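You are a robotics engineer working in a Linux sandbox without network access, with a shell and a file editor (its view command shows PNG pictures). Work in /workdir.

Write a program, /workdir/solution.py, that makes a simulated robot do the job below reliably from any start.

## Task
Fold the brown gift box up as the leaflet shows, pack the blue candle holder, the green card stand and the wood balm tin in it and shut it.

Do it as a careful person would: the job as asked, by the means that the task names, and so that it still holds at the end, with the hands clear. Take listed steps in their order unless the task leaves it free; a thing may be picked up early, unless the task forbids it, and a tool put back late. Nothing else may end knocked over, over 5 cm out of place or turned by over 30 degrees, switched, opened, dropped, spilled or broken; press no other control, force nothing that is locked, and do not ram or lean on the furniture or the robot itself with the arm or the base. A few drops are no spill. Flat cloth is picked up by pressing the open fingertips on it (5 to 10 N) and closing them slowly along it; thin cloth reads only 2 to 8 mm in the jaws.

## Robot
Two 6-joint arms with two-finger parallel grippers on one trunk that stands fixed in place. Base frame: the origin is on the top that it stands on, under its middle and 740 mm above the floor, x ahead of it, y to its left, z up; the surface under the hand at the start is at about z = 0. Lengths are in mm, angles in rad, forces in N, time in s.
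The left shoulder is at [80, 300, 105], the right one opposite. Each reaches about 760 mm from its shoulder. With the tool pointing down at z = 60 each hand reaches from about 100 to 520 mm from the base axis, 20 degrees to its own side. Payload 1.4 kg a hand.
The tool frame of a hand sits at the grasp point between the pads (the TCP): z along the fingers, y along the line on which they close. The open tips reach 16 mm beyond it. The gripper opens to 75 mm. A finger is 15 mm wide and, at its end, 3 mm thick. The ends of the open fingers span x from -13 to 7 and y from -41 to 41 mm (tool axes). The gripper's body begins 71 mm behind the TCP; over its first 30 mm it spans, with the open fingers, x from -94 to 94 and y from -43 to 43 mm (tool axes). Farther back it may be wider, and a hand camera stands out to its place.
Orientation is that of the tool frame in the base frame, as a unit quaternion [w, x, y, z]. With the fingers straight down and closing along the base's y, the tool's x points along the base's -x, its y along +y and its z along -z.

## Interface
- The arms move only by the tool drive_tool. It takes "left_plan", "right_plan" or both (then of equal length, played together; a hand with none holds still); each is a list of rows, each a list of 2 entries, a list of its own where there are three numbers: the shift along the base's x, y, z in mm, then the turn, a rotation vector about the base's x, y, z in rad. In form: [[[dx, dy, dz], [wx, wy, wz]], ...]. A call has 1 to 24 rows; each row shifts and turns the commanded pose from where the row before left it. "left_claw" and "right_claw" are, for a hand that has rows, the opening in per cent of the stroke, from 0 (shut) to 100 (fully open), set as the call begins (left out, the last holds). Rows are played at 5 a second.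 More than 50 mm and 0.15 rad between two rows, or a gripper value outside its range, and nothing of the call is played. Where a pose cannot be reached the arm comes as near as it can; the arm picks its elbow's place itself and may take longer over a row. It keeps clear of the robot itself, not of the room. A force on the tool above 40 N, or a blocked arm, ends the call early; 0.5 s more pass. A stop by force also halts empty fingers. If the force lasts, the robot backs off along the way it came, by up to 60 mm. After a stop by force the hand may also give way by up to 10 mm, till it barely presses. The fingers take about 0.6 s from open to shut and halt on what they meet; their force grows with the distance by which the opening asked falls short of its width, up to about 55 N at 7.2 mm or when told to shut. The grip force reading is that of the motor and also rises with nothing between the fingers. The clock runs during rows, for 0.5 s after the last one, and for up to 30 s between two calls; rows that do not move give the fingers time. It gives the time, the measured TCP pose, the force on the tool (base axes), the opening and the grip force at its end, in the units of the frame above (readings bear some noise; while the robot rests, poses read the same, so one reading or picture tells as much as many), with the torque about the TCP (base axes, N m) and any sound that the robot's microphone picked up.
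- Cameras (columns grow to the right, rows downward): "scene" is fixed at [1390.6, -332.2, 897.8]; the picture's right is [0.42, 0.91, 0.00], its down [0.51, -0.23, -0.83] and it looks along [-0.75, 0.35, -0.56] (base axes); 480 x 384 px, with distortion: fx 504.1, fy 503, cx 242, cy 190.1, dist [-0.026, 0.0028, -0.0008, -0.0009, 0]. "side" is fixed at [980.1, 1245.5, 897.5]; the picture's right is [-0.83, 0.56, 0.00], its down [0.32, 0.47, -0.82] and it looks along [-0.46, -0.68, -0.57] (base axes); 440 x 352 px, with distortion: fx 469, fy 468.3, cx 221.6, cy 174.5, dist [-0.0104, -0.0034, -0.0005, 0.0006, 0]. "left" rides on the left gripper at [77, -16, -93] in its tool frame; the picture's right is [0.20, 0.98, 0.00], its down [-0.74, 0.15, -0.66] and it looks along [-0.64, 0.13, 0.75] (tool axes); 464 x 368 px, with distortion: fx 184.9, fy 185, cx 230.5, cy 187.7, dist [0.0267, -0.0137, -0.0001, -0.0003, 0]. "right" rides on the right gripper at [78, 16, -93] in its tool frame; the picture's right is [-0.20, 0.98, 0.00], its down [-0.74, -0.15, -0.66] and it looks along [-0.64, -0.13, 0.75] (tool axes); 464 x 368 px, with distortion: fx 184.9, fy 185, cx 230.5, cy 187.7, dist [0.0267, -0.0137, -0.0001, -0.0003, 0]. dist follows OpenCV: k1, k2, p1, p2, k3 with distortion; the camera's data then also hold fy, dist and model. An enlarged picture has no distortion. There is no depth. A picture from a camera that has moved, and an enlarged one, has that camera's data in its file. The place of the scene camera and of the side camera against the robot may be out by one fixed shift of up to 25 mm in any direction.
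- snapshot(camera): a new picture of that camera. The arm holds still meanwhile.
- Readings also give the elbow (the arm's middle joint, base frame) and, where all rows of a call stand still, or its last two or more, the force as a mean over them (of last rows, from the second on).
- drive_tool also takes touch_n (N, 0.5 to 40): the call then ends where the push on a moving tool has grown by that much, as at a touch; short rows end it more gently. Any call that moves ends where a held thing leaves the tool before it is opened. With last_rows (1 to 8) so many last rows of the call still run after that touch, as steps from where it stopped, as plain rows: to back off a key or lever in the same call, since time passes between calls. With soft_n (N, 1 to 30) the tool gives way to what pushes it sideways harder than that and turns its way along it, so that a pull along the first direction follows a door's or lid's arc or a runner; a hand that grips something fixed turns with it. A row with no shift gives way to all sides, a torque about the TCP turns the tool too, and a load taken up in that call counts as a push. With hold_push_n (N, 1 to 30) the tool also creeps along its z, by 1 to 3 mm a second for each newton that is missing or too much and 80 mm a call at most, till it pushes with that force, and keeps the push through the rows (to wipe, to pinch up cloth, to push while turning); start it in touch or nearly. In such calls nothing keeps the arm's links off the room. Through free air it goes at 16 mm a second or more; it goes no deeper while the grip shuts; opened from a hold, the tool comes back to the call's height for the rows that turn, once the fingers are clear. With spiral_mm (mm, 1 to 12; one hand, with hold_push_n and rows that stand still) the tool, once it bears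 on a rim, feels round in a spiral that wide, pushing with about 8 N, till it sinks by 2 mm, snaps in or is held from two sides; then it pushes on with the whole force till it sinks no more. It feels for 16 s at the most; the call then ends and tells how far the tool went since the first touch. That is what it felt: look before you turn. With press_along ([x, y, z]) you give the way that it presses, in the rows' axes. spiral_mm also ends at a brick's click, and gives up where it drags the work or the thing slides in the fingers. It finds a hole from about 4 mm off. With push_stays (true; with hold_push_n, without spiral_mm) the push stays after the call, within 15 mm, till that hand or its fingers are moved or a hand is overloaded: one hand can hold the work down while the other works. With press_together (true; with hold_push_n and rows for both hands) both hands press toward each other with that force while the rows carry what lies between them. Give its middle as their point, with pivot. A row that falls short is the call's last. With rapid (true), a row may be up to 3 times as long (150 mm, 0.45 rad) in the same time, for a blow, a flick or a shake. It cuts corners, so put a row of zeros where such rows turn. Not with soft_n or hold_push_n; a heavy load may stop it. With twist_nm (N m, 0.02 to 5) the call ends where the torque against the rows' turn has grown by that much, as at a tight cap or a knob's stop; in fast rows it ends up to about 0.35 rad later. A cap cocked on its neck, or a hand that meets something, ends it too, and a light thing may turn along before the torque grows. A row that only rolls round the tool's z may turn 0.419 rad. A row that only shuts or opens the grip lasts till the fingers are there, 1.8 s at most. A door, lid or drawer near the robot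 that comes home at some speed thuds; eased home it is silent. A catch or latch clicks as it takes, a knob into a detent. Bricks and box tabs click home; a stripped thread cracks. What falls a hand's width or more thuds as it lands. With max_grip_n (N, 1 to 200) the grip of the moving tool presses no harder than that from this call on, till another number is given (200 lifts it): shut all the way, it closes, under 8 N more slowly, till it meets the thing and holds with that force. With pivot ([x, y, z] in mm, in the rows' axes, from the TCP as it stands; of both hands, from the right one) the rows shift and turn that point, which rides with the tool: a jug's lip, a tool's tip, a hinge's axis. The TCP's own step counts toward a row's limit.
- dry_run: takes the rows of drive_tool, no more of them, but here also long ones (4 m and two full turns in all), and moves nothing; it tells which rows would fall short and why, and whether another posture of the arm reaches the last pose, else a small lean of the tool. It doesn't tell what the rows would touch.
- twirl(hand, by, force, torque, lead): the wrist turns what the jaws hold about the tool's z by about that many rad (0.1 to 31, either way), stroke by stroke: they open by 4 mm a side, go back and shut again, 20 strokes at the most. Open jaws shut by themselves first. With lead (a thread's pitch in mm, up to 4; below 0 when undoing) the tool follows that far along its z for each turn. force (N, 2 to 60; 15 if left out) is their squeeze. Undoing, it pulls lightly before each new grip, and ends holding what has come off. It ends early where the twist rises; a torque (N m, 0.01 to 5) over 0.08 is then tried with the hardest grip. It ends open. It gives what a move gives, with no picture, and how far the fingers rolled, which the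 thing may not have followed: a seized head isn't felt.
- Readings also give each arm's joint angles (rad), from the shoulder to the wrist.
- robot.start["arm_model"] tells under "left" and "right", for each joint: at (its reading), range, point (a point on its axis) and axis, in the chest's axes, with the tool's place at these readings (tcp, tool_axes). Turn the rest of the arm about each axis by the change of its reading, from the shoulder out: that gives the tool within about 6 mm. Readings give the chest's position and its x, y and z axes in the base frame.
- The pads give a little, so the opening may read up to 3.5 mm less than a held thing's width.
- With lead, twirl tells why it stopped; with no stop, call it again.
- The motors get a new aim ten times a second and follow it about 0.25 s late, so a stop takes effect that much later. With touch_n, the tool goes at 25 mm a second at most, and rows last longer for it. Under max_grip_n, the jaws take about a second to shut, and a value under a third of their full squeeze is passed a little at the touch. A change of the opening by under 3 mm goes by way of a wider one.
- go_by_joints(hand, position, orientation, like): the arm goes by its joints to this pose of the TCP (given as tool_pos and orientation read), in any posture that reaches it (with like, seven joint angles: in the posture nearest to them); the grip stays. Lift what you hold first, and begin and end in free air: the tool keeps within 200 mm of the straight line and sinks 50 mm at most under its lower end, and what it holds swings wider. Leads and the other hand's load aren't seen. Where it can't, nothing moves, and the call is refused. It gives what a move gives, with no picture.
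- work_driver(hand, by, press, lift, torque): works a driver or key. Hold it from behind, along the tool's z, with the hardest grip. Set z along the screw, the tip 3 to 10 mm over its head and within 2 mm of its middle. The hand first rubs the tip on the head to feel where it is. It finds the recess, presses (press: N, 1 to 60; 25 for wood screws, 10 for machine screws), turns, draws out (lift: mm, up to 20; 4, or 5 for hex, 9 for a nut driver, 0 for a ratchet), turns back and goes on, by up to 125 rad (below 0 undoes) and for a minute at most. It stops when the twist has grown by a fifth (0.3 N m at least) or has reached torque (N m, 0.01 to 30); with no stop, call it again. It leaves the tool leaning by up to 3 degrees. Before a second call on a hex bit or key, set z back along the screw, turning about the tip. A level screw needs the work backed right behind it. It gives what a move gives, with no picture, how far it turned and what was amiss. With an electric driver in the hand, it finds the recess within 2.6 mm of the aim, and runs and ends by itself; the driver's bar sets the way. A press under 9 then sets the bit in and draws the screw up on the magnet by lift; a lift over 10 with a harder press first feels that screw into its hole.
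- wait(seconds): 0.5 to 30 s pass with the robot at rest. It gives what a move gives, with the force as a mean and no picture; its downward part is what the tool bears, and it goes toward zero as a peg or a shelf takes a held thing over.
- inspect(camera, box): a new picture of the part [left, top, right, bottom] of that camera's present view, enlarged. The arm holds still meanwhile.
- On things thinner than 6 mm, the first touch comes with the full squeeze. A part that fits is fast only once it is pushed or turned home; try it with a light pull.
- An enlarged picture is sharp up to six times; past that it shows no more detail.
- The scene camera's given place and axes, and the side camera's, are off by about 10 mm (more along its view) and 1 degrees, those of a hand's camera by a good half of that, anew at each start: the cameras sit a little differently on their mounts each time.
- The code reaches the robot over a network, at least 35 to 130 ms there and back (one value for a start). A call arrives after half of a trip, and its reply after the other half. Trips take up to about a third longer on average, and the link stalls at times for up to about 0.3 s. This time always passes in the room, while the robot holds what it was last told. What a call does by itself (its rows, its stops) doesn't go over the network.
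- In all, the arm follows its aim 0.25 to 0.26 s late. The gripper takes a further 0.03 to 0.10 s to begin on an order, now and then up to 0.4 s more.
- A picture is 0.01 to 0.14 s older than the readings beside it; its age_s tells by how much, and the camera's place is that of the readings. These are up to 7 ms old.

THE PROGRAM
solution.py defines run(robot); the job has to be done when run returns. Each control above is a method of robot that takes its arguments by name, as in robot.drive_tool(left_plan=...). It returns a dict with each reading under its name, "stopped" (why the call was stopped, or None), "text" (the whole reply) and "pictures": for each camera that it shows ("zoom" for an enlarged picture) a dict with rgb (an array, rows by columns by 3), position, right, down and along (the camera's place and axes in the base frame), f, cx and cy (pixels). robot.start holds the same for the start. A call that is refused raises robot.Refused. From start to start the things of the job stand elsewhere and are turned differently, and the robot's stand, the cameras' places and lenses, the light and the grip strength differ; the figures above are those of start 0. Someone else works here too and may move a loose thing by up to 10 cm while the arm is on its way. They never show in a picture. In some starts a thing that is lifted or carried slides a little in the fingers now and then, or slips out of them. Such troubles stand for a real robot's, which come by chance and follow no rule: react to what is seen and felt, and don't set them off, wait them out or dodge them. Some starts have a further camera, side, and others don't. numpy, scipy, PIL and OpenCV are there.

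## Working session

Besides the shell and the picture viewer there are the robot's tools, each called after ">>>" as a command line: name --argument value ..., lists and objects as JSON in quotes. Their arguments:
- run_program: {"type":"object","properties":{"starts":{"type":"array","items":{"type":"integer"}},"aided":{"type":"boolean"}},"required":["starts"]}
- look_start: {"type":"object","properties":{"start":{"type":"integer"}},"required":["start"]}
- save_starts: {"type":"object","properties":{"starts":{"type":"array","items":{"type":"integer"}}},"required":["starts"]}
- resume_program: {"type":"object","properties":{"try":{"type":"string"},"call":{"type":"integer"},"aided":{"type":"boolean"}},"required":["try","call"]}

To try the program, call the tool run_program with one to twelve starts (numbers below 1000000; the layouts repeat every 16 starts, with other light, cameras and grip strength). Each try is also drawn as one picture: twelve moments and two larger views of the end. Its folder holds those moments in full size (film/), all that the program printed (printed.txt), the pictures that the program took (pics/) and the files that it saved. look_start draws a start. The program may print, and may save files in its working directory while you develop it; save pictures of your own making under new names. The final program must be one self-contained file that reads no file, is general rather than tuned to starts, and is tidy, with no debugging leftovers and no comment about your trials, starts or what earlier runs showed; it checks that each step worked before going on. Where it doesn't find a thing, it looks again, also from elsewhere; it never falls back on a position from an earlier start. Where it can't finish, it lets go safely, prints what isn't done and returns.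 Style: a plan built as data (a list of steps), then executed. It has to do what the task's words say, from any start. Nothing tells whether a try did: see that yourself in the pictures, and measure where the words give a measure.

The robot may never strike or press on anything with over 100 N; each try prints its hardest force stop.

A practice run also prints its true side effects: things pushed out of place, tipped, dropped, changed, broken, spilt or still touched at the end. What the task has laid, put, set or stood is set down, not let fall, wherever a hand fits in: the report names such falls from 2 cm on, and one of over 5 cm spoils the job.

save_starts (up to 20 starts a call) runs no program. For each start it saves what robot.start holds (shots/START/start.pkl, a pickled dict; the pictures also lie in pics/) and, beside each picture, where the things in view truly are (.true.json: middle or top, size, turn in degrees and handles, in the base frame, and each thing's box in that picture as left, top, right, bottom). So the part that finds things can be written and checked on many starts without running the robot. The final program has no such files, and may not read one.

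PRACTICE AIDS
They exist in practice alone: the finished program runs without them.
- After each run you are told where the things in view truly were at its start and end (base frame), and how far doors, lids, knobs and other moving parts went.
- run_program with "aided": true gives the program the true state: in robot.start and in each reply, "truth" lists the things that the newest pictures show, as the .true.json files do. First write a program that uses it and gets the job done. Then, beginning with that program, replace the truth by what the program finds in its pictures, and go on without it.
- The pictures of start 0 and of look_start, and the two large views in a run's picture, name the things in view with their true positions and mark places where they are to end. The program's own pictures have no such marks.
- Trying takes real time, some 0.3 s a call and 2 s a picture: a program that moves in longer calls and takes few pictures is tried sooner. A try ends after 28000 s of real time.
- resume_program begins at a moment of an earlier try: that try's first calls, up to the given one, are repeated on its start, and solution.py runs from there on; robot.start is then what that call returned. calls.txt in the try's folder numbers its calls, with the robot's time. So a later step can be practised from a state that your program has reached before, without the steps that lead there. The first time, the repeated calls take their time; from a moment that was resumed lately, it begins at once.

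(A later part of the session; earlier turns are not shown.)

```bash
cd /workdir; cat src/30_see.py src/32_match.py src/40_move.py
```

```text
# ---------------------------------------------------------------- seeing

class View:
    """A picture with its camera."""

    def __init__(self, picture):
        self.rgb = np.asarray(picture["rgb"], np.float32)
        self.frame = pose(picture["position"],
                          squared_up([picture["right"], picture["down"], picture["along"]]))
        self.focal = np.array([picture["f"], picture.get("fy", picture["f"])])
        self.centre = np.array([picture["cx"], picture["cy"]])
        self.lens = np.array(picture.get("dist", np.zeros(5)))

    def pixels(self, points, frame=None):
        local = carry(inverse(self.frame if frame is None else frame), points)
        x, y = np.moveaxis(local[..., :2] / np.maximum(local[..., 2:], 1), -1, 0)
        k1, k2, p1, p2, k3 = self.lens
        rr = np.minimum(x * x + y * y, 3)
        xy = np.clip(x * y, -3, 3)
        gain = 1 + k1 * rr + k2 * rr ** 2 + k3 * rr ** 3
        return np.stack([x * gain + 2 * p1 * xy + p2 * (rr + 2 * np.minimum(x * x, 3)),
                         y * gain + 2 * p2 * xy + p1 * (rr + 2 * np.minimum(y * y, 3))], -1) * self.focal + self.centre


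def sample(image, pixels):
    pixels = pixels.astype(np.float32)
    return cv2.remap(image, pixels[..., 0], pixels[..., 1], cv2.INTER_LINEAR, borderValue=0)


def blur(image, width):
    return cv2.GaussianBlur(image.astype(np.float32), (0, 0), width)


class HandView(View):
    """A hand camera's picture, its colours balanced on the grey gripper at its lower edge."""

    def __init__(self, picture, arm):
        super().__init__(picture)
        self.arm = arm
        self.joints = arm.solve(self.frame @ inverse(arm.mount), arm.joints)
        rows, columns = self.rgb.shape[:2]
        grey = self.rgb[int(0.82 * rows):, int(0.35 * columns):int(0.65 * columns)].mean((0, 1))
        self.log = np.log(blur(self.rgb * grey.mean() / grey, 0.6) + 8)
        red, green, blue = np.moveaxis(self.log, 2, 0)
        self.hue = green - 0.6 * red - 0.4 * blue  # higher on card than on wood
        self.tone = green + 2.5 * self.hue
        self.warm = blur(red - blue, 1.2) > 0.25
        robot = (~self.warm & (green < np.log(130))).astype(np.uint8)
        robot = cv2.morphologyEx(robot, cv2.MORPH_OPEN, np.ones((4, 4)))
        robot[[0, -1]] = robot[:, [0, -1]] = 1
        self.clear = 1 - cv2.dilate(robot, np.ones((9, 9))).astype(np.float32)

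    @property
    def camera(self):
        return self.arm.true_camera(self.joints)


def search_blank(views):
    """The rough place of the flat blank: where its shape covers the most card colour."""
    cell, size = 5, 280
    grid = np.stack([*np.meshgrid(*[(np.arange(size) - size / 2) * cell] * 2), np.zeros((size, size))], -1)
    middle = np.mean([view.frame[:3, 3] for view in views], 0) * [1, 1, 0]
    votes = np.zeros((size, size), np.float32)
    for view in views:
        hue = blur(view.hue, 2)
        wood, card = np.percentile(hue[view.warm], [12, 88])
        vote = np.where(view.warm, np.clip(2 * (hue - wood) / (card - wood) - 1, -1, 1), -1) * view.clear
        votes += sample(vote.astype(np.float32), view.pixels(grid + middle, view.camera))
    patch, found = grid[70:-69, 70:-69], []
    for heading in range(-180, 180, 3):
        shape = (BLANK.panel_at(carry(turn(Z, -heading), patch)) >= 0).astype(np.float32)
        _, score, _, (column, row) = cv2.minMaxLoc(cv2.matchTemplate(votes, shape, cv2.TM_CCORR))
        found.append((score, *(grid[row + 70, column + 70] + middle)[:2], heading))
    return Carton(max(found)[1:])


class Match:
    """Fits the carton's cut edges to a picture.

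    The unknowns are the camera's error, the carton's place and the named folds; each is given
    with its spread.
    """

    def __init__(self, view, carton, camera=(1, 0.004), place=(0.01, 0.01), folds=None):
        self.view, self.guess, self.names, self.start = view, carton, list(folds or {}), view.camera
        self.spread = np.r_[[camera[0]] * 3, [camera[1]] * 3, place[0], place, list((folds or {}).values())]
        self.random = np.random.default_rng(0)
        state, self.share, self.count = np.zeros(len(self.spread)), 0.0, 0
        for reach, scatter in ((36, 1.0), (14, 0.35), (4, 0), (2.5, 0), (2, 0)):
            owner, slope, offsets, strength = self.profiles(state, reach)
            if len(owner) < 20:
                break
            if scatter:
                state = state + self.search(state, slope, offsets, strength, scatter)
            else:
                state = state + self.refine(state, slope, offsets, strength, owner)
        self.camera, self.carton = self.scene(state)

    def scene(self, state):
        change = state * self.spread
        carton = Carton(self.guess.place + change[6:9], self.guess.folds)
        for name, angle in zip(self.names, change[9:]):
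            carton.folds[name] += angle
        return advance(self.start, change[:6]), carton

    def profiles(self, state, reach):
        """For each edge point in sight: how it moves with the unknowns, and the contrast across it."""
        camera, carton = self.scene(state)
        frames, owner = carton.panels(), BLANK.owner

        def placed(points, panels=frames):
            return np.einsum("nij,nj->ni", panels[owner, :3, :3], points) + panels[owner, :3, 3]

        eye = np.array([carry(inverse(frame), camera[:3, 3]) for frame in frames])[owner]
        flat = BLANK.points - CARD * Z * (eye[:, 2:] < CARD / 2)
        pixels = self.view.pixels(placed(flat), camera)
        along = unit(self.view.pixels(placed(flat + BLANK.along), camera) - pixels)
        across = along[:, ::-1] * [1, -1]
        beyond = self.view.pixels(placed(flat + BLANK.outward), camera) - pixels
        across *= np.sign((beyond * across).sum(1, keepdims=True))
        slope = []
        for nudge in np.eye(len(state)) * 0.01:
            other_camera, other = self.scene(state + nudge)
            slope.append(((self.view.pixels(placed(flat, other.panels()), other_camera) - pixels) * across).sum(1))
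        seen = (sample(self.view.clear, pixels[None])[0] > 0.5) & ~carton.hides(camera[:3, 3], placed(flat), owner)
        offsets = np.arange(-reach - 1, reach + 1.01, 0.5)
        line = pixels[:, None] + offsets[:, None] * across[:, None]
        tone = sum(sample(self.view.tone, line + k * along[:, None]) for k in (-1.5, 0, 1.5)) / 3
        strength = (tone[:, :-4] - tone[:, 4:]) * sample(self.view.clear, line)[:, 2:-2]
        darker_beyond = (placed(flat)[:, 2] < 5) & (eye[:, 2] > 0) | ((unit(eye - flat) * BLANK.outward).sum(1) > 0.4)
        strength = np.where(darker_beyond[:, None], strength, np.abs(strength))
        return owner[seen], 100 * np.array(slope).T[seen], offsets[2:-2], strength[seen]

    def search(self, state, slope, offsets, strength, scatter):
        """A coarse step, by drawing guesses closer and closer round the best ones."""
        gain = np.clip((strength - 0.04) / 0.1, 0, 1).astype(np.float32)
        mean, spread = np.zeros(len(state)), scatter ** 2 * np.eye(len(state))
        for width in np.geomspace(offsets[-1] / 3, 2, 7):
            soft = cv2.GaussianBlur(cv2.dilate(gain, np.ones((1, int(width) | 1))), (0, 1), width)
            soft[:, [0, -1]] = 0
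            steps = self.random.multivariate_normal(mean, spread, 1500)
            cells = np.clip(2 * (steps @ slope.T - offsets[0]) + 0.5, 0, len(offsets) - 1).astype(int)
            scores = soft[np.arange(len(soft)), cells].sum(1) - 0.5 * ((state + steps) ** 2).sum(1)
            best = steps[np.argsort(scores)[-60:]]
            mean, spread = best.mean(0), 1.5 * np.cov(best.T)
        return mean

    def refine(self, state, slope, offsets, strength, owner):
        """A robust least-squares step toward the nearest edges."""
        rows = np.arange(len(strength))
        peak = np.clip(strength.argmax(1), 1, len(offsets) - 2)
        before, top, after = (strength[rows, peak + k] for k in (-1, 0, 1))
        found = (top > 0.05) & (top >= np.maximum(before, after))
        wanted = offsets[peak] + np.clip(0.25 * (before - after) / np.minimum(before - 2 * top + after, -1e-6), -1, 1)
        step = np.zeros(len(state))
        for _ in range(6):
            weights = 2 * found / (1 + (3 * (slope @ step - wanted) / offsets[-1]) ** 2) ** 2
            self.information = slope.T @ (slope * weights[:, None]) + np.eye(len(state))
            step = np.linalg.solve(self.information, slope.T @ (weights * wanted) - state)
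        fits = found & (np.abs(slope @ step - wanted) < 1)
        self.share, self.count = fits.mean(), fits.sum()
        self.support = {name: (fits[owner == i].sum(), (owner == i).sum()) for i, name in enumerate(PANELS)}
        return step

    @property
    def covariance(self):
        return np.linalg.inv(self.information) * np.outer(self.spread, self.spread)


def calibrate(arms, matches, carton):
    """Finds the arms' hidden errors and the blank's place from many views of the blank."""
    seen = [(match.view, inverse(match.carton.frame) @ match.camera,
             np.linalg.inv(np.linalg.cholesky(4 * match.covariance[:6, :6] + np.diag([0.25] * 3 + [2e-6] * 3))))
            for match in matches]

    def misfit(unknowns):
        for arm, errors in zip(arms, unknowns[3:].reshape(len(arms), -1)):
            arm.errors = errors * ERROR_SPREAD
        frame = on_table(*unknowns[:3])
        misses = [scale @ difference(frame @ camera, view.camera) for view, camera, scale in seen]
        return np.r_[np.concatenate([miss / (1 + miss @ miss / 30) ** 0.25 for miss in misses]), unknowns[3:]]

    start = np.r_[carton.place, np.concatenate([arm.errors / ERROR_SPREAD for arm in arms])]
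    best = least_squares(misfit, start, method="lm", x_scale="jac", ftol=1e-3).x
    misfit(best)
    return Carton(best[:3])


# ---------------------------------------------------------------- moving

class Hands:
    """Moves the two arms to true poses."""

    def __init__(self, robot):
        self.robot = robot
        self.arms = {side: Arm(robot.start, side) for side in (LEFT, RIGHT)}
        self.goals = {side: arm.true_tool() for side, arm in self.arms.items()}

    def take(self, reply):
        for arm in self.arms.values():
            arm.take(reply)
        return reply

    def wait(self, seconds=0.5):
        return self.take(self.robot.wait(seconds=seconds))

    def play(self, paths, claws=None, **options):
        """Plays lists of motor angles, a row each; tells whether all were played."""
        count = max(len(path) for path in paths.values())
        for first in range(0, count, 24):
            call = dict(options)
            for side, path in paths.items():
                arm = self.arms[side]
                part = [arm.aim] + (path + [path[-1]] * count)[first:min(first + 24, count)]
                tools = [arm.forward(joints) for joints in part]
                call[side + "_plan"] = [difference(a, b).reshape(2, 3).tolist() for a, b in zip(tools, tools[1:])]
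                if claws and claws.get(side) is not None:
                    call[side + "_claw"] = min(100.0, claws[side] / 0.75)
                arm.aim = part[-1]
            reply = self.take(self.robot.drive_tool(**call))
            if reply["stopped"] or "out of reach" in reply["text"]:
                for side in self.arms if reply["stopped"] else paths:
                    self.arms[side].aim = self.arms[side].joints
                    self.goals[side] = self.arms[side].true_tool()
                return False
        return True

    def rows(self, side, start, end, pace):
        """Motor angles from one posture to another, in rows of at most so many mm."""
        arm, count = self.arms[side], 1
        while True:
            path = [start + (end - start) * i / count for i in range(count + 1)]
            tools = [arm.forward(joints) for joints in path]
            steps = np.array([difference(a, b) for a, b in zip(tools, tools[1:])]).reshape(-1, 2, 3)
            excess = (np.linalg.norm(steps, axis=2) / [pace, 0.145]).max()
            if excess <= 1:
                return path[1:]
            count = int(count * excess) + 1

    def route(self, side, targets, force=(0, 0, 0), pace=35, strain=0):
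        """Rows along straight lines through poses, each alone or paired with the force to exert there."""
        arm, path = self.arms[side], [self.arms[side].aim]
        for target in targets:
            target, push = target if isinstance(target, tuple) else (target, force)
            step = difference(self.goals[side], target)
            count = int(max(np.linalg.norm(step[:3]) / (0.9 * pace), np.linalg.norm(step[3:]) / 0.13)) + 1
            for i in range(1, count + 1):
                joints = arm.order(advance(self.goals[side], step * i / count), path[-1], push) + strain
                path += self.rows(side, path[-1], joints, pace)
            self.goals[side] = target
        return path[1:]

    def move(self, side, *targets, claw=None, force=(0, 0, 0), pace=35, **options):
        return self.play({side: self.route(side, targets, force, pace)}, {side: claw}, **options)

    def settle(self, *sides):
        """Nudges the joints of free hands over the last bit, on which their friction has stopped them."""
        arms = {side: self.arms[side] for side in sides}
        self.play({side: [2 * arm.aim - arm.joints] * 3 + [arm.aim] for side, arm in arms.items()})

    def swing(self, side, target, claw=None):
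        """Goes to a pose by the joints."""
        arm = self.arms[side]
        self.goals[side] = target
        return self.play({side: self.rows(side, arm.aim, arm.order(target, arm.home), 45)}, {side: claw})

    def claw(self, side, opening, **options):
        return self.play({side: [self.arms[side].aim] * 2}, {side: opening}, **options)
```

```bash
cd /workdir; cat src/60_fold.py; for f in aid fr exp spy body fake build draw mont; do echo "#### $f"; cat dev/$f.py; done; cat o
```

```text
# ---------------------------------------------------------------- folding

def tips(crease, angle, out, off=0, roll=90, pitch=0):
    """The tool in line with a panel folded by an angle, its tips so far out from the crease."""
    return (crease @ turn(Y, 90 - angle) @ shift(off, 0, out) @ turn(X, pitch) @ turn(Z, roll)
            @ shift(z=TIP) @ DOWN)


def depth(name):
    """How far a panel reaches out from its crease."""
    _, point, outward, outline = PANELS[name]
    return ((np.array(outline) - point) @ outward).max()


class Folder:
    def pick(self, side, choices, poses):
        """The first choice whose poses the arm reaches with ease, or else the best one."""
        return max(choices, key=lambda choice: min(10, *map(self.hands.arms[side].room, poses(*choice))))

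    def raise_flap(self, name, alongs, lean=55, inside=5):
        """Pinches a flat flap between its crease and its edge, and leans it up."""
        hands, rest, down = self.hands, self.carton.folds[name], (0, 0, -18)
        span = depth(name) * cos(rest) + inside

        def at(angle, opening, out=0):
            return tips(crease @ shift(-inside, along, CARD / 2), 90 + angle, out, opening / 2, roll)

        crease = self.carton.crease(name, 0)
        along, roll = self.pick(LEFT, [(a, r) for a in alongs for r in (90, -90)], lambda a, r: [
            tips(crease @ shift(y=a), angle, 0, span / 2, r) for angle in (87, 90 + lean)])
        hands.swing(LEFT, at(-2.5, span + 7, 62), claw=span + 7)
        hands.move(LEFT, at(-2.5, span + 7, 5), pace=20)
        hands.settle(LEFT)
        self.note("hover")
        hands.move(LEFT, at(-2.5, span + 7), force=down, pace=4)
        hands.move(LEFT, *[at(-2.5, span - 1)] * 3, force=down, claw=0, max_grip_n=18)
        self.note("grip")
        hands.move(LEFT, *[at(angle, span - 2) for angle in stages(0, lean, 5)], force=down)
        self.note("lean")
        back = 0.57 * (rest + lean - 12) - rest
        hands.move(LEFT, *[at(angle, span - 2) for angle in stages(lean, back, 7)], force=down)
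        hands.move(LEFT, at(back, span, 3), claw=span + 14, max_grip_n=200)
        hands.move(LEFT, at(back, span, 25), at(0, span, 62))

    def seize_flap(self, name, alongs):
        """Takes a raised flap between the jaws and stands it upright; tells how it is held."""
        hands, crease, rest = self.hands, self.carton.crease(name, 0), self.carton.folds[name]
        angle, pitch, along, roll = self.pick(
            LEFT, [(t, p, a, r) for t in np.maximum(rest, (45, 52, 60)) for p in (0, 10, -10, 20, -20)
                   for a in alongs for r in (90, -90)],
            lambda t, p, a, r: [tips(crease @ shift(y=a), k, 35, 5, r, p) for k in (t, 145)])
        crease = crease @ shift(y=along)
        edge = crease @ shift(depth(name) * cos(rest), 0, depth(name) * sin(rest) - CARD / 2)
        bite = min(22, (edge[2, 3] - 4 - 8 * abs(sin(pitch))) / sin(angle))
        opening = min(50, 10 + (bite * sin(angle - rest) + 8) / cos(angle - rest))
        under = tips(edge, angle, -bite, -opening / 2, roll, pitch)
        away = pose(crease[:3, :3] @ [cos(rest), 0, sin(rest)] * (bite + 12))
        hands.swing(LEFT, shift(z=30) @ away @ under, claw=opening)
        hands.move(LEFT, away @ under, under, pace=12)
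        self.note("in")
        hands.move(LEFT, tips(edge, angle, -bite, -CARD / 2, roll, pitch), claw=0, max_grip_n=40)
        hands.wait()
        tool = inverse(crease) @ hands.arms[LEFT].true_tool()
        moved = tool[:3, 1] @ tool[:3, 3] / tool[0, 1]
        self.carton.place[:2] += moved * crease[:2, 0]
        crease = crease @ shift(moved)
        tip = carry(tool, TIP * Z) - moved * X
        out = np.hypot(tip[0], tip[2])
        self.note(f"seized {angle} p{pitch} a{along} r{roll} moved {moved:.0f} out {out:.0f}")
        hands.move(LEFT, *[tips(crease, t, out, 0, roll, pitch) for t in stages(angle, 90, 7)], force=(0, 0, -2))
        out += max(0, hands.arms[LEFT].force[2] - 6) / 3.5
        hands.move(LEFT, tips(crease, 90, out, 0, roll, pitch))
        return along, out, roll, pitch

    def overbend(self, name, hold, goal=150, back=80):
        along, out, roll, pitch = hold
        hands, crease = self.hands, self.carton.crease(name, 0) @ shift(y=along)
        hands.move(LEFT, *[tips(crease, t, out, 0, roll, pitch) for t in stages(90, goal, 7)], force=(0, 0, -5))
        self.note("over")
        hands.move(LEFT, *[tips(crease, t, out, 0, roll, pitch) for t in stages(goal, back, 7)], force=(0, 0, -2))
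        hands.claw(LEFT, 26, max_grip_n=200)
        hands.move(LEFT, tips(crease, back, 62, 0, roll, pitch))

    def slide(self, side, *places):
        """Slides the carton, which this hand holds, along the table."""
        grasp = inverse(self.carton.frame) @ self.hands.goals[side]
        for place in places:
            change = place - self.carton.place
            parts = stages(0, 1, 1 / (1e-6 + np.abs(change / [12, 12, 4]).max()))
            self.hands.move(side, *[on_table(*self.carton.place + part * change) @ grasp for part in parts])
            self.carton.place = np.array(place, float)

    def prong(self, u, v, z, tilt=52, opening=40, roll=90):
        """The right tool as it comes from the front, its lower fingertip at a place on the carton."""
        return (self.carton.frame @ shift(u, v, z) @ turn(Y, tilt) @ shift(-opening / 2 - 3, 0, TIP)
                @ turn(Z, roll) @ DOWN)

    def press_side(self, name):
        """Presses a side far over with the fingertips, so that it springs back to upright."""
        hands, crease = self.hands, self.carton.crease(name, 0) @ shift(y=-25 * PANELS[name][2][1])

        def on(angle, roll):
            return tips(crease @ turn(Y, -angle) @ shift(43, 0, -CARD / 2) @ turn(Y, angle), 90, 0, 3, roll)

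        def push(angle):
            return crease[:3, :3] @ [-np.interp(angle, (60, 110, 160), (0, 3, 5)), 0,
                                     -np.interp(angle, (90, 130, 140, 160), (0, 4, 10, 22))]

        roll, = self.pick(LEFT, [(90,), (-90,)], lambda r: [on(60, r), on(160, r)])
        hands.swing(LEFT, shift(z=40) @ on(45, roll), claw=0)
        hands.move(LEFT, on(45, roll))
        hands.move(LEFT, *[(on(angle, roll), push(angle)) for angle in [*stages(60, 130, 8), *stages(130, 160, 4)]])
        self.note("pressed")
        hands.move(LEFT, *[(on(angle, roll), push(angle) / 2) for angle in stages(160, 75, 8)])
        hands.move(LEFT, shift(z=30) @ on(70, roll))

    def turn_ear(self, name, goal=155):
        """Takes an ear by its upper edge and turns it in about its crease."""
        hands, carton, side = self.hands, self.carton, PANELS[name][0]
        end, sign = PANELS[name][2][0], PANELS[side][2][1]

        def at(angle, lean, flip, up=0, off=0):
            ear = carton.panel(side, lean) @ turn(-end * Y, angle, np.array([78.4 * end, 0, CARD / 2]))
            return ear @ pose([end * (78.4 + (34 if flip < 0 else 46)), sign * (86.5 + 28 + TIP + up), CARD / 2 - off],
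                              squared_up([flip * end * X, flip * end * sign * Z, -sign * Y]))

        lean = (carton.folds[side] + 90) / 2
        rest, flip = self.pick(LEFT, [(max(a, carton.folds[name]), f) for a in (0, 10, 20, 30) for f in (-1, 1)],
                               lambda a, f: [at(k, 90, f) for k in (a, 90, goal)])
        gap = depth(name) * sin(rest - carton.folds[name])
        hands.swing(LEFT, at(rest, lean, flip, 38, gap / 2), claw=28 + gap)
        hands.move(LEFT, at(rest, lean, flip, 0, gap / 2), pace=15)
        hands.move(LEFT, *[at(rest, 91, flip)] * 2, claw=0, max_grip_n=200)
        self.note(f"has {name} {flip}")
        hands.move(LEFT, *[at(angle, 91, flip) for angle in stages(rest, goal, 7)])
        self.note("turned")
        hands.move(LEFT, *[at(angle, 91, flip) for angle in stages(goal, 90, 7)])
        hands.claw(LEFT, 24)
        hands.move(LEFT, at(90, 91, flip, 45))

    def move_carton(self, *places):
        """Takes the carton by a wall and slides it along the table."""
        hands = self.hands
        hands.swing(LEFT, self.wall_grip(places, 66), claw=34)
        grip = hands.goals[LEFT] @ shift(z=42)
        hands.move(LEFT, grip, pace=15)
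        hands.claw(LEFT, 0, max_grip_n=200)
        hands.wait()
        self.slide(LEFT, *places)
        hands.claw(LEFT, 30)
        hands.move(LEFT, hands.goals[LEFT] @ shift(z=-45))

    def wall_grip(self, places, out):
        def at(name, along, roll, place=self.carton.place):
            return tips(Carton(place).crease(name) @ shift(y=along), 90, out, -3.3 * (name == "front"), roll)

        choices = [(n, a, r) for n in ("side+", "front", "side-") for a in (0, 35, -35) for r in (90, -90)]
        return at(*self.pick(LEFT, choices, lambda *c: [at(*c, place) for place in (self.carton.place, *places)]))


#### aid
from exp import *
class Aid(Folder):
    def __init__(s,robot,src=None):
        s.E=Exp(robot);s.g=s.E.g;H=s.hands=s.E.H;s.aims=[]
        if src and os.path.exists(f'/workdir/runs/{src}/aims.pkl'):
            t,a=[e for e in pickle.load(open(f'/workdir/runs/{src}/aims.pkl','rb')) if e[0]<s.g.last['t']-.4][-1]
            for h in a: H.arms[h].aim,H.goals[h]=a[h]
            for e in pickle.load(open(f'/workdir/runs/{src}/log.pkl','rb'))[1:]:
                if e[2].get('t',0)<s.g.last['t']-.4: old=e[4]
            s.g.folds={**old,**s.g.folds}
        play=H.play
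        def logged(*a,**k):
            r=play(*a,**k);s.aims.append((s.g.last['t'],{h:(H.arms[h].aim,H.goals[h]) for h in H.arms}));pickle.dump(s.aims,open('aims.pkl','wb'));return r
        H.play=logged;s.look()
    def look(s,*a,**k):
        s.g.snapshot(camera=LEFT);s.g.log.pop();s.carton=s.E.truth()
    def note(s,tag,h=LEFT,cam=None,names=None):
        s.g.tag=tag;s.g.snapshot(camera=cam or h);F=s.carton.frame;A=s.hands.arms[h];g=s.g
        tip=lambda T:carry(inverse(F)@T,16*Z);i=lambda v:' '.join('%.0f'%x for x in v)
        ch={k:v for k,v in sorted(g.folds.items()) if abs(v-s.__dict__.setdefault('shown',{}).get(k,0))>1.5};s.shown.update(ch)
        g.p(f"{tag} t{g.last['t']:.0f} {h[0]} lag {i(tip(A.true_tool())-tip(s.hands.goals[h]))} F {i(F[:3,:3].T@A.force)} o{A.opening:.0f} | {i(g.place)} t{g.tilt}",' '.join(f"{k.replace('front ear','fe').replace('back ear','be')}={v:.0f}" for k,v in ch.items()))
    def zoom(s,p=(0,0,20),w=330,cams=('scene','side')):
        for c in cams: s.g.zoom(c,carry(s.carton.frame,p),w,s.g.tag)

def guarded(f):
    def run(robot):
        try: f(robot)
        except Exception:
            import traceback;e=traceback.format_exc().split('\n');Spy.me.p(*[l[-60:] for l in e if 'File' in l][1:],e[-2])
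        Spy.me.save()
    return run
#### fr
from aid import *
def hem(f,t,i):
    k=Carton((0,0,0));k.folds.update(front=f,top=t,inner=i);return k.crease('inner')
def kit(robot,src):
    J=Aid(robot,src);H=J.hands;P=J.prong
    def N(t,h=RIGHT): J.note(t,h,RIGHT)
    def L(u,z,l=20,v=0,w=0): return tips(J.carton.frame@shift(u,v,z),90+l,0,w/2)
    def R(u,z,tilt): return P(u,-35,z,tilt,0,-90)
    def U(f,t,i,tilt=55,s=28):
        u,_,z=carry(hem(f,t,i),(s,0,-1.5));return R(u+3*cos(tilt),z-3*sin(tilt),tilt)
    def push(d,F): return J.carton.frame[:3,:3]@[-F*sin(d),0,F*cos(d)]
    return J,H,R,N,L,U,push
def point(p,z,x,corner=0):
    z=unit(z);y=unit(cross(z,x));return pose(p,np.array([cross(y,z),y,z]).T)@shift(-corner,0,-TIP)
def lidat(place,back,lid,wing=90):
    c=Carton(place);c.folds.update({'back':back,'lid':lid,'wing+':wing,'wing-':wing});return c
#### exp
from sol import *
from spy import Spy
from draw import draw
import pickle,os,glob
def key(start): return '/workdir/cal/%d_%d.pkl'%tuple(np.round(np.array(start['pictures']['scene']['position'][:2])))
def make_cal(d):
    log=pickle.load(open(d+'/log.pkl','rb'));A={h:Arm(log[0][1],h) for h in(LEFT,RIGHT)};V=[]
    for h,r,last,place,f in log[1:]: A[h].take(last);V.append(HandView(r['pictures'][h],A[h]))
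    c=Carton(place);c=calibrate(list(A.values()),[Match(v,c,camera=(12,.04)) for v in V],c)
    pickle.dump(({h:vars(a) for h,a in A.items()},c.frame@inverse(on_table(*place))),open(key(log[0][1]),'wb'))
def held(arm,p,out,side,roll):
    b=arm.points[0]; az=np.degrees(np.arctan2(p[1]-b[1],p[0]-b[0]))
    return shift(*p)@turn(Z,az)@turn(Y,-out)@turn(X,side)@turn(Z,roll)@DOWN
class Exp:
    def __init__(s,robot):
        g=s.g=Spy(robot); r=robot.snapshot(camera='scene'); g.note(r); A,s.G=pickle.load(open(key(r),'rb'))
        H=s.H=Hands.__new__(Hands); H.robot=g; H.arms={}
        for h in A: H.arms[h]=Arm.__new__(Arm); vars(H.arms[h]).update(A[h])
        H.wait()
        for a in H.arms.values(): a.aim=a.joints
        H.goals={h:a.true_tool() for h,a in H.arms.items()}
    def truth(s,planned=None):
        if planned is not None and 'Fake' in str(s.g.r): return planned
        F=s.G@on_table(*s.g.place); c=Carton([F[0,3],F[1,3],np.degrees(np.arctan2(F[1,0],F[0,0]))]); c.folds.update(s.g.folds); return c
    def st(s,tag,h,F=None,snap=False,names=None):
        if snap: s.g.tag=tag; s.g.snapshot(camera=h if snap is True else snap)
        T=s.H.arms[h].true_tool(); e=difference(s.H.goals[h],T)[:3]
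        s.g.st(f'{tag} lag{(e if F is None else F[:3,:3].T@e).round()}',h,names)
if __name__=='__main__':
    os.makedirs('/workdir/cal',exist_ok=True)
    for d in glob.glob('/workdir/runs/017*'): make_cal(d)
def arms(n=5):
    st=pickle.load(open(f'/workdir/shots/{n}/start.pkl','rb'));return {h:Arm(st,h) for h in(LEFT,RIGHT)}
#### spy
"""development wrapper: logs calls, keeps pictures"""
import pickle,numpy as np,time
SH={'right side':'side+','left side':'side-','front wall':'front','wall top':'top','inner wall':'inner','back wall':'back','lid':'lid','lid flap':'flap','right front ear':'front ear+','left front ear':'front ear-','right back ear':'back ear+','left back ear':'back ear-','right lid wing':'wing+','left lid wing':'wing-'}
np.set_printoptions(precision=1,suppress=True,linewidth=220)
class Spy:
    def __init__(s,robot):
        Spy.me=s; s.r=robot; s.start=robot.start; s.Refused=robot.Refused; s.log=[('start',robot.start)]; s.f=open('out.txt','w'); s.tag=''; s.nbad=0; s.maxbad=5; s.last=robot.start
        s.folds={}; s.place=None; s.tilt=0; s.things={}; s.note(robot.start); s.t0=time.time()
    def p(s,*a): print(*a,file=s.f,flush=True)
    def note(s,r):
        s.fresh=set()
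        for t in r.get('truth') or []:
            s.things[t['name']]=t
            if 'moves' in t and t['name'][15:] in SH: s.folds[SH[t['name'][15:]]]=t['now']; s.fresh.add(SH[t['name'][15:]])
            if t['name']=='brown gift box': s.place=np.array([*t['centre'][:2],t['yaw']-90]); s.tilt=t['tilt']; s.z=t['centre'][2]
    def __getattr__(s,n):
        def f(**k):
            r=getattr(s.r,n)(**k); s.note(r)
            if r.get('pictures'): s.log.append((s.tag,r,s.last,None if s.place is None else s.place.copy(),dict(s.folds)))
            if 't' in r: s.last=r
            bad=[l[:150] for l in r['text'].split('\n') if ('out of reach' in l or 'stopped' in l or 'sound' in l or 'heard' in l or 'click' in l) and 'as was asked' not in l]
            if bad:
                s.p('  !!',r.get('t'),[b.replace('out of reach, approached as far as the arm can','').replace('(the readings are from after the stop); the commanded pose is now the','') for b in bad]); s.nbad+=1
                if s.nbad>s.maxbad: s.save(); raise SystemError('too many')
            return r
        return f
    def st(s,tag,h=None,names=None):
        r=s.last; o=f"{tag} t={r['t']}"
        for k in ([h] if h else ['left','right']): o+=' '+k[0].upper()+' F %.0f %.0f %.0f'%tuple(r[k+'_contact_force'])+' o%.1f'%r[k+'_opening']
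        s.p(o,'|',s.place,s.tilt,' '.join(f"{k.replace('front ear','fe').replace('back ear','be')}={v:.0f}"+('' if k in s.fresh else '?') for k,v in sorted(s.folds.items()) if (abs(v)>1.5 if names is None else k in names)))
    def zoom(s,cam,pt,w,tag=''):
        if not hasattr(s,'cams') or callable(s.cams): s.cams={}
        if cam not in s.cams:
            try: s.cams[cam]=s.r.snapshot(camera=cam)['pictures'][cam]
            except s.Refused: return
        c=s.cams[cam]
        d=np.array(pt)-c['position'];z=d@c['along'];x=c['cx']+c['f']*(d@c['right'])/z;y=c['cy']+c['f']*(d@c['down'])/z
        H,W=c['rgb'].shape[:2]; a=min(w*c['f']/z/2,W/2-1);b=a*H/W
        x=np.clip(x,a,W-a);y=np.clip(y,b,H-b); s.tag=tag
        return s.inspect(camera=cam,box=[int(round(v)) for v in(x-a,y-b,x+a,y+b)])
    def save(s): pickle.dump(s.log,open('log.pkl','wb')); s.p('real',round(time.time()-s.t0))
#### body
from sol import *
def balls(arm,joints=None):
    T,P,A=arm.chain(arm.joints if joints is None else joints);t=lambda *p:carry(T,p);s=-1 if arm.side==LEFT else 1;o=[]
    def seg(n,a,b,r): o.extend((*(a+(b-a)*k),r,n) for k in np.linspace(0,1,int(np.linalg.norm(b-a)/12)+2))
    up=cross(unit(P[3]-P[2]),A[2])
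    seg(0,P[0],P[1],42);seg(1,P[1],P[2],36);seg(2,P[2]+50*up,P[3],34);seg(3,P[3],t(0,0,-167),34);seg(4,t(0,0,-167),P[4],33);seg(5,t(0,0,-167),t(0,0,-95),31)
    for y in(-25,25): seg(6,t(-76,y,-88),t(40,y,-88),18)
    seg(7,t(20,0,-115),t(100,20*s,-118),9);seg(7,t(99,20*s,-118),t(100,20*s,-118),20)
    for y in(-1,1):
        for x in(0,-40,-80): seg(8,t(-2,y*arm.opening/2,11),t(x,y*arm.opening/2,-60),6)
    return np.array(o)
PART='base upper fore wrist motor column body stalk finger'.split()
def gap(a,b):
    d=np.linalg.norm(a[:,None,:3]-b[:,:3],axis=2)-a[:,None,3]-b[:,3];i,j=np.unravel_index(d.argmin(),d.shape);return d.min(),PART[int(a[i,4])],PART[int(b[j,4])]
def leaflet(a):
    n=np.array([cos(28)*cos(7),-cos(28)*sin(7),sin(28)]);q=a[:,:3]-(228,410,0)
    d=np.linalg.norm(np.maximum(0,np.c_[q@n,-(q@(sin(7),cos(7),0)),q[:,2]-270]),axis=1)-a[:,3];return d.min(),PART[int(a[d.argmin(),4])]
#### fake
"""offline check of solution.py: python3 dev/fake.py RUN [time]  (arms follow at once, the world stands still)"""
import sys,os; sys.path[:0]=['/workdir/dev','/workdir']
from exp import *
from body import *
class Fake:
    class Refused(Exception): pass
    def __init__(s,run,t):
        n=int(run.split('start')[1]);s.st=pickle.load(open(f'/workdir/shots/{n}/start.pkl','rb'))
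        log=[e for e in pickle.load(open(f'/workdir/runs/{run}/log.pkl','rb'))[1:] if e[2].get('t',0)<=t];e=log[-1]
        s.r=dict(e[2]);s.r['t']=min(t,1e4);s.r['text']='';s.r['stopped']=None;s.A=arms(n)
        from spy import SH
        s.r['truth']=[dict(name='brown gift box',centre=[*e[3][:2],2],yaw=e[3][2]+90,tilt=0)]+[dict(name='brown gift box '+k,moves=1,now=e[4].get(v,0)) for k,v in SH.items()]
        s.r['truth']+=[x for e in log for x in e[1].get('truth',[]) if 'gift' not in x['name']]
        for a in s.A.values(): a.take(s.r)
        s.start=dict(s.r)
    def snapshot(s,camera,**k): return {**s.r,'pictures':{camera:s.st['pictures'][camera]}}
    def inspect(s,camera,**k): return {**s.r,'pictures':{'zoom':s.st['pictures'][camera]}}
    def wait(s,**k): return {**s.r,'pictures':{}}
    def drive_tool(s,**k):
        G=[];Lf=[]
        for i in range(len(k.get('left_plan') or k['right_plan'])):
            for h,a in s.A.items():
                if h+'_plan' in k: a.joints=a.solve(advance(a.forward(a.joints),np.ravel(k[h+'_plan'][i])),a.joints)
            b=[balls(a) for a in s.A.values()];G.append(gap(*b));Lf.append(leaflet(b[0]))
        import traceback;ln=[f.lineno for f in traceback.extract_stack() if f.filename.endswith('solution.py')]
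        if min(G)[0]<30: print('line',ln,'gap %.0f %s %s'%min(G))
        if min(Lf)[0]<35: print('line',ln,'leaflet %.0f %s'%min(Lf))
        for h,a in s.A.items():
            T=a.forward(a.joints);s.r[h+'_tool_pos']=T[:3,3];s.r[h+'_orientation']=np.roll(Rotation.from_matrix(T[:3,:3]).as_quat(),1);s.r[h+'_joint angles']=np.insert(a.joints,2,0)
        s.r['t']+=.6+.2*len(k.get('left_plan') or k['right_plan'])
        return s.wait()
os.makedirs('/tmp/fake',exist_ok=True);os.chdir('/tmp/fake')
import solution;solution.run(Fake(sys.argv[1],float(sys.argv[2]) if len(sys.argv)>2 else 1e4))
o=open('out.txt').read();print(o[-900:] if 'File' in o else 'ok')
#### build
import glob
def source(): return ''.join(open(f).read() for f in sorted(glob.glob('/workdir/src/*.py'))).rstrip()+'\n'
if __name__=='__main__': open('/workdir/dev/sol.py','w').write(source())
#### draw
from sol import *
def draw(view,carton,camera,sc=2):
    im=cv2.resize(np.clip(view.rgb,0,255).astype('u1'),None,fx=sc,fy=sc,interpolation=cv2.INTER_CUBIC)
    F=carton.panels();o=BLANK.owner
    eye=np.array([carry(inverse(f),camera[:3,3]) for f in F])[o]
    fl=BLANK.points-CARD*Z*(eye[:,2:]<1.5)
    P=np.einsum('nij,nj->ni',F[o,:3,:3],fl)+F[o,:3,3];h=carton.hides(camera[:3,3],P,o)
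    for x,k in zip(view.pixels(P,camera),h):
        if not k and np.abs(x).max()<3000: cv2.circle(im,tuple(int(round(c)) for c in (x+.5)*sc-.5),1,(0,255,255),-1)
    return im
#### mont
import sys,pickle,glob,cv2,numpy as np
def last(): return sorted(glob.glob('/workdir/runs/*'))[-1]
def mont(ims,cols=4,out='/workdir/pics/m0.png',sc=1):
    w,h=int(480*sc),int(384*sc)
    W=np.zeros((h*((len(ims)-1)//cols+1),w*min(cols,len(ims)),3),np.uint8)
    for i,(t,m) in enumerate(ims):
        m=cv2.resize(np.ascontiguousarray(m),(w,h),interpolation=cv2.INTER_AREA if sc<1 else cv2.INTER_CUBIC); cv2.putText(m,str(t),(4,16),0,0.5,(255,255,0),1)
        W[(i//cols)*h:(i//cols+1)*h,(i%cols)*w:(i%cols+1)*w]=m
    cv2.imwrite(out,W[...,::-1])
if __name__=='__main__':
    d=last() if len(sys.argv)<2 or sys.argv[1]=='-' else glob.glob('/workdir/runs/'+sys.argv[1]+'_*')[0]
    log=pickle.load(open(d+'/log.pkl','rb'))[1:]
    ims=[(f'{i} {e[0]}',list(e[1]['pictures'].values())[0]['rgb']) for i,e in enumerate(log)]
    if len(sys.argv)>2: ims=eval('ims['+sys.argv[2]+']') if ':' in sys.argv[2] else [ims[i] for i in eval('['+sys.argv[2]+']')]
    mont(ims,int(sys.argv[3]) if len(sys.argv)>3 else 4,sc=float(sys.argv[4]) if len(sys.argv)>4 else 1)
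#!/bin/bash
cd /workdir; n=$(ls -d runs/* | tail -1 | cut -c6-8); for d in runs/${n}_*; do echo "== $d"; cat $d/out.txt; tail -5 $d/printed.txt; done; [ $# -gt 0 ] && python3 dev/mont.py - "$@"; true
```

```bash
cd /workdir; for n in 042 045 046 050; do echo "#### $n"; cat runs/${n}_start5/solution.py; echo "--- out"; cut -c1-150 runs/${n}_start5/out.txt; done
```

```text
#### 042
import sys; sys.path.insert(0,'/workdir/dev')
from fr import *
@guarded
def run(robot):
    J,H,P,N,L,U=kit(robot,'040_start5')
    def R(u,z,tilt): return P(u,-35,z,tilt,0,-90)
    def U(f,t,i,tilt=55,s=28):
        u,_,z=carry(hem(f,t,i),(s,0,-1.5));return R(u+3*cos(tilt),z-3*sin(tilt),tilt)
    def push(d,F): return J.carton.frame[:3,:3]@[-F*sin(d),0,F*cos(d)]
    H.move(RIGHT,shift(z=30)@H.goals[RIGHT],P(230,-20,110,45,0),claw=0);H.swing(RIGHT,R(230,110,45));H.move(RIGHT,R(230,45,45))
    J.look();J.seize_flap('side+',(-30,));J.slide(LEFT,(362,320,-103));T=H.goals[LEFT]
    F=J.carton.frame;H.move(LEFT,F@turn(Y,-2.6,np.array([-280,0,0]))@inverse(F)@T)
    H.move(RIGHT,R(200,7,45),R(170,5,45),pace=12);H.move(LEFT,shift(z=3)@T);H.claw(LEFT,24);H.move(LEFT,shift(z=45)@T);N('under');J.look()
    def E(z,r=None): return tips(J.carton.frame@shift(-87,0,z),90,0,0,roll if r is None else r)@shift(2)
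    roll,=J.pick(LEFT,[(0,),(180,)],lambda r:[E(40,r)])
    H.swing(LEFT,E(75),claw=75);H.move(LEFT,E(48));H.move(LEFT,E(41),force=(0,0,-14),pace=4);N('pinned',LEFT)
    H.move(RIGHT,*[(U(f,7,7,50),push(f+14,1.5)) for f in stages(0,30,10)],pace=12);N('30')
    H.move(RIGHT,*[(U(f,7,7),push(f+14,1.5)) for f in stages(30,88,10)],pace=12);N('88')
    for t,i,tilt,F in((25,12,55,3),(50,10,58,3),(75,10,60,3)):
        H.move(RIGHT,U(91,t,i,tilt),force=push(91+t+i,F),pace=8);N(f'{t}')
--- out
in t231 l lag 3 0 2 F -2 2 0 o24 | 377 329 -104 t0 be+=79 be-=80 fe+=80 fe-=78 side+=85 side-=88
seized 85.4 p0 a-30 r90 moved 1 out 32 t234 l lag 2 1 4 F 1 -1 0 o2 | 379 331 -106 t1 
under t243 r lag 5 -1 -5 F 2 -0 0 o0 | 371 331 -105 t0 front=3 top=2
pinned t247 l lag -4 -1 -2 F -3 -1 20 o74 | 372 331 -105 t1 be+=71 be-=73 front=1 side+=92 side-=91
30 t249 r lag 14 1 -16 F 6 -1 1 o0 | 373 335 -106 t0 be+=69 inner=14 top=27
88 t252 r lag -2 -1 2 F 5 0 -1 o0 | 383 369 -108 t24 back=16 be+=71 front=3 inner=3 lid=6 side+=84 side-=85 top=12
25 t254 r lag 1 -2 -4 F 4 -0 1 o0 | 390 385 -109 t23 
50 t255 r lag 6 -3 -13 F -2 0 -0 o0 | 403 424 -111 t13 back=11 lid=2
75 t257 r lag 9 -2 -18 F -1 0 1 o0 | 406 430 -111 t9 back=9 lid=0
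real 51
#### 045
import sys; sys.path.insert(0,'/workdir/dev')
from fr import *
@guarded
def run(robot):
    J,H,R,N0,L,U,push=kit(robot,'042_start5')
    def N(t,h=RIGHT): J.g.tag=t;J.zoom((0,0,30),300,('side',));N0(t,h);J.g.log.pop()
    H.swing(LEFT,L(-30,70),claw=0);H.move(LEFT,L(-30,9));H.move(LEFT,L(-30,4),force=J.carton.frame[:3,:3]@(2,0,-22),pace=4);J.look()
    H.move(RIGHT,*[(U(f,7,7,50),push(f+14,1.5)) for f in stages(0,88,10)],pace=12)
    H.move(RIGHT,(U(91,22,12),push(140,4)),(U(91,42,10),push(165,4)),pace=8);N('143')
    def E(z,r=None): return tips(J.carton.frame@shift(-87,0,z),90,0,0,roll if r is None else r)@shift(2)
    roll,=J.pick(LEFT,[(0,),(180,)],lambda r:[E(40,r)])
    H.move(LEFT,L(-30,9),L(-30,75));J.look()
    H.swing(LEFT,E(75),claw=75);H.move(LEFT,E(50));H.move(LEFT,E(41),force=(0,0,-20),pace=4);N('ears',LEFT);J.look()
    H.move(RIGHT,(U(89,18,8),push(130,2)),pace=8);N('eased')
    H.move(RIGHT,(U(90,42,10),push(165,4)),(U(90,60,10,55),push(175,5)),pace=8);N('160')
    H.move(RIGHT,(U(89,78,10,55),push(180,5)),pace=8);N('177')
    H.move(RIGHT,(U(89,85,20,55),push(180,6)),pace=8);N('194')
    H.move(LEFT,E(75));N('off ears');J.look()
    H.swing(LEFT,L(0,85,20,25,56),claw=56);H.move(LEFT,L(39,64,15,25,56));H.move(LEFT,L(39,41,15,25,56),force=(0,0,-6),pace=6);N('took',LEFT)
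    H.move(RIGHT,H.goals[RIGHT]@shift(z=-150));N('alone',LEFT)
    for i,l,w,h in((25,5,56,0),(40,0,45,0),(52,0,36,0),(64,0,27,0),(76,0,18,0)):
        u,_,z=carry(hem(89,88,i),(36,0,-1.5));H.move(LEFT,L(u,z,l,25,w),claw=w,force=(0,0,-4),pace=6);N(f'{i}',LEFT)
    H.move(LEFT,L(74,15,0,25,9),claw=0,max_grip_n=200);H.wait();N('shut',LEFT)
    H.claw(LEFT,30);H.move(LEFT,L(64,70,0,25,30));N('off',LEFT)
--- out
143 t257 r lag 3 0 -6 F 7 -0 4 o0 | 371 331 -105 t0 be+=79 be-=79 front=92 fe+=106 fe-=107 inner=13 side+=82 side-=82 top=40
ears t265 l lag -9 -0 -6 F -3 -4 24 o74 | 372 333 -105 t0 be+=60 be-=64 front=91 fe+=92 fe-=90 inner=11 side+=92 side-=89 top=43
eased t266 r lag -1 2 -4 F -3 -0 1 o0 | 372 333 -105 t1 front=88 inner=5 top=28
160 t269 r lag 4 0 -8 F 5 -0 5 o0 | 372 333 -105 t0 front=90 inner=13 top=67
177 t270 r lag 0 1 -2 F 1 1 7 o0 | 372 333 -105 t0 inner=18 top=71
194 t271 r lag -2 0 -2 F 4 -1 8 o0 | 372 333 -105 t0 fe+=90 inner=32 top=73
off ears t273 r lag 0 1 -6 F 0 -0 6 o0 | 372 332 -105 t0 be+=62 inner=28 side+=89 top=86
took t279 l lag -2 6 -3 F 0 0 1 o56 | 372 332 -105 t0 inner=24 top=90
alone t281 l lag 1 5 -2 F 2 2 2 o56 | 368 323 -105 t0 front=76 fe+=88 fe-=88 inner=15 side+=86 top=69
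25 t282 l lag 5 2 -1 F 0 0 2 o56 | 371 347 -105 t0 front=47 fe+=83 fe-=84 inner=13 top=53
40 t283 l lag 3 3 -1 F 1 1 2 o45 | 374 359 -105 t0 front=43 side-=87 top=51
52 t284 l lag 3 2 -1 F 0 -0 2 o36 | 377 363 -106 t1 fe+=81 side+=85
64 t285 l lag 3 2 2 F 0 4 12 o27 | 377 361 -106 t13 back=-2 front=61 fe+=84 side+=82 side-=85
76 t286 l lag 1 2 4 F 1 1 16 o20 | 374 350 -106 t32 front=84 fe+=88 fe-=89 inner=10 side+=80 top=49
shut t289 l lag -18 2 11 F -4 -0 20 o5 | 377 360 -107 t8 back=-4 front=90 inner=7 top=2
off t292 l lag 1 0 0 F 0 -1 -1 o30 | 379 354 -107 t0 back=-0 front=54 fe+=79 fe-=83 inner=11 side+=78 top=24
real 88
#### 046
import sys; sys.path.insert(0,'/workdir/dev')
from fr import *
@guarded
def run(robot):
    J,H,R,N0,L,U,push=kit(robot,'045_start5')
    def N(t,h=LEFT): J.g.tag=t;J.zoom((50,10,30),200,('side',));N0(t,h);J.g.log.pop()
    v=30
    H.swing(LEFT,L(0,85,10,v,48),claw=48);H.move(LEFT,L(47,60,3,v,48));H.move(LEFT,L(47,41,3,v,48),force=(0,0,-6),pace=6);N('took')
    H.move(LEFT,L(50,35,0,v,36),force=(0,0,-6),pace=6,claw=36);N('38')
    H.move(RIGHT,H.goals[RIGHT]@shift(z=-150));N('alone')
    for i in (50,60,70,80):
        u,_,z=carry(hem(89,88,i),(31,0,-1.5));w=85-u;H.move(LEFT,L(u,z,0,v,w),claw=w,force=(0,0,-4),pace=6);N(f'{i}')
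    H.move(LEFT,L(74,20,0,v,9),claw=0,max_grip_n=200);H.wait();N('shut')
    H.move(LEFT,L(74,20,0,v,9),force=(0,0,-15));N('down')
    H.claw(LEFT,30);N('open');H.move(LEFT,L(64,70,0,v,30));N('off')
--- out
took t279 l lag 1 4 -1 F -1 1 2 o47 | 372 332 -105 t0 be+=62 be-=64 front=89 fe+=90 fe-=90 inner=23 side+=89 side-=89 top=91
38 t281 l lag 2 3 -1 F -0 1 3 o36 | 373 330 -107 t0 inner=26 top=96
alone t283 l lag 2 3 -1 F 1 0 4 o36 | 371 329 -105 t0 
50 t284 l lag 2 3 3 F 1 2 8 o32 | 372 330 -106 t0 inner=31
60 t285 l lag 2 2 1 F 0 -2 8 o26 | 371 330 -106 t0 inner=41
70 t286 l lag 2 2 0 F -1 -2 4 o26 | 372 331 -106 t0 inner=53
80 t288 l lag 0 2 1 F -0 2 8 o19 | 372 333 -106 t0 inner=68 top=93
shut t290 l lag -3 1 3 F 0 1 4 o15 | 372 334 -106 t0 inner=89 top=78
down t290 l lag -3 1 0 F 1 4 22 o15 | 372 334 -106 t0 inner=92
open t293 l lag -6 -0 3 F 0 0 1 o30 | 373 339 -106 t0 inner=106 top=70
off t294 l lag -1 3 2 F 0 0 -2 o30 | 373 339 -106 t0 
real 67
#### 050
import sys; sys.path.insert(0,'/workdir/dev')
from fr import *
@guarded
def run(robot):
    J,H,R,N0,L,U,push=kit(robot,'046_start5')
    def N(t,h=LEFT): J.g.tag=t;J.zoom((75,-50,20),110,('side',));N0(t,h);J.g.log.pop()
    def T(): J.g.p([l for l in J.g.last['text'].split('\n') if not l.startswith(('left','right','chest','t:'))])
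    def close(t):
        P=lambda z:tips(J.carton.frame@shift(50,0,z),90+15,0,0,0)
        H.swing(LEFT,P(70),claw=0);H.move(LEFT,P(12));J.g.cams.pop(LEFT,0);J.g.zoom(LEFT,carry(J.carton.frame,(73,-35,4)),62,t);H.move(LEFT,P(70))
    H.move(LEFT,L(66,66,0,25,24),claw=24);H.move(LEFT,L(66,10,0,25,24),pace=15)
    H.claw(LEFT,0);H.wait();N('pinch');J.g.log.pop()
    H.move(LEFT,L(66,10,0,25,24),force=(0,0,-20),pace=3);N('down');J.g.log.pop()
    H.move(LEFT,L(66,10,0,25,24))
    H.claw(LEFT,24);T();N('open');H.move(LEFT,L(66,66,0,25,24));J.look()
    H.move(LEFT,L(73,66,0,0),claw=0);H.move(LEFT,L(73,56,0,0))
    for F in (15,22,30):
        H.move(LEFT,L(73,53,0,0),force=(0,0,-F),pace=3);T();N(f'{F}')
    H.move(LEFT,L(73,75,0,0));H.wait(2);N('off');close('end')
--- out
pinch t300 l lag 2 0 2 F -0 1 3 o9 | 374 339 -107 t1 be+=63 be-=64 front=90 fe+=90 fe-=90 inner=109 side+=88 side-=90 top=71
down t302 l lag 1 -1 -1 F 1 -1 26 o9 | 374 339 -107 t0 
[]
open t304 l lag 1 0 2 F 0 -2 1 o24 | 374 339 -107 t0 inner=103 top=76
  !! 309.3 ['heard: click, click']
['heard: click, click']
15 t309 l lag 1 4 -4 F 0 3 14 o0 | 374 339 -107 t0 inner=96 top=83
[]
22 t310 l lag 1 4 -6 F 0 0 20 o0 | 374 339 -107 t0 inner=87 top=94
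[]
30 t312 l lag 1 2 -8 F -0 2 26 o0 | 374 339 -107 t0 
off t315 l lag 1 2 -1 F 1 1 -2 o0 | 374 339 -107 t0 
real 55
```

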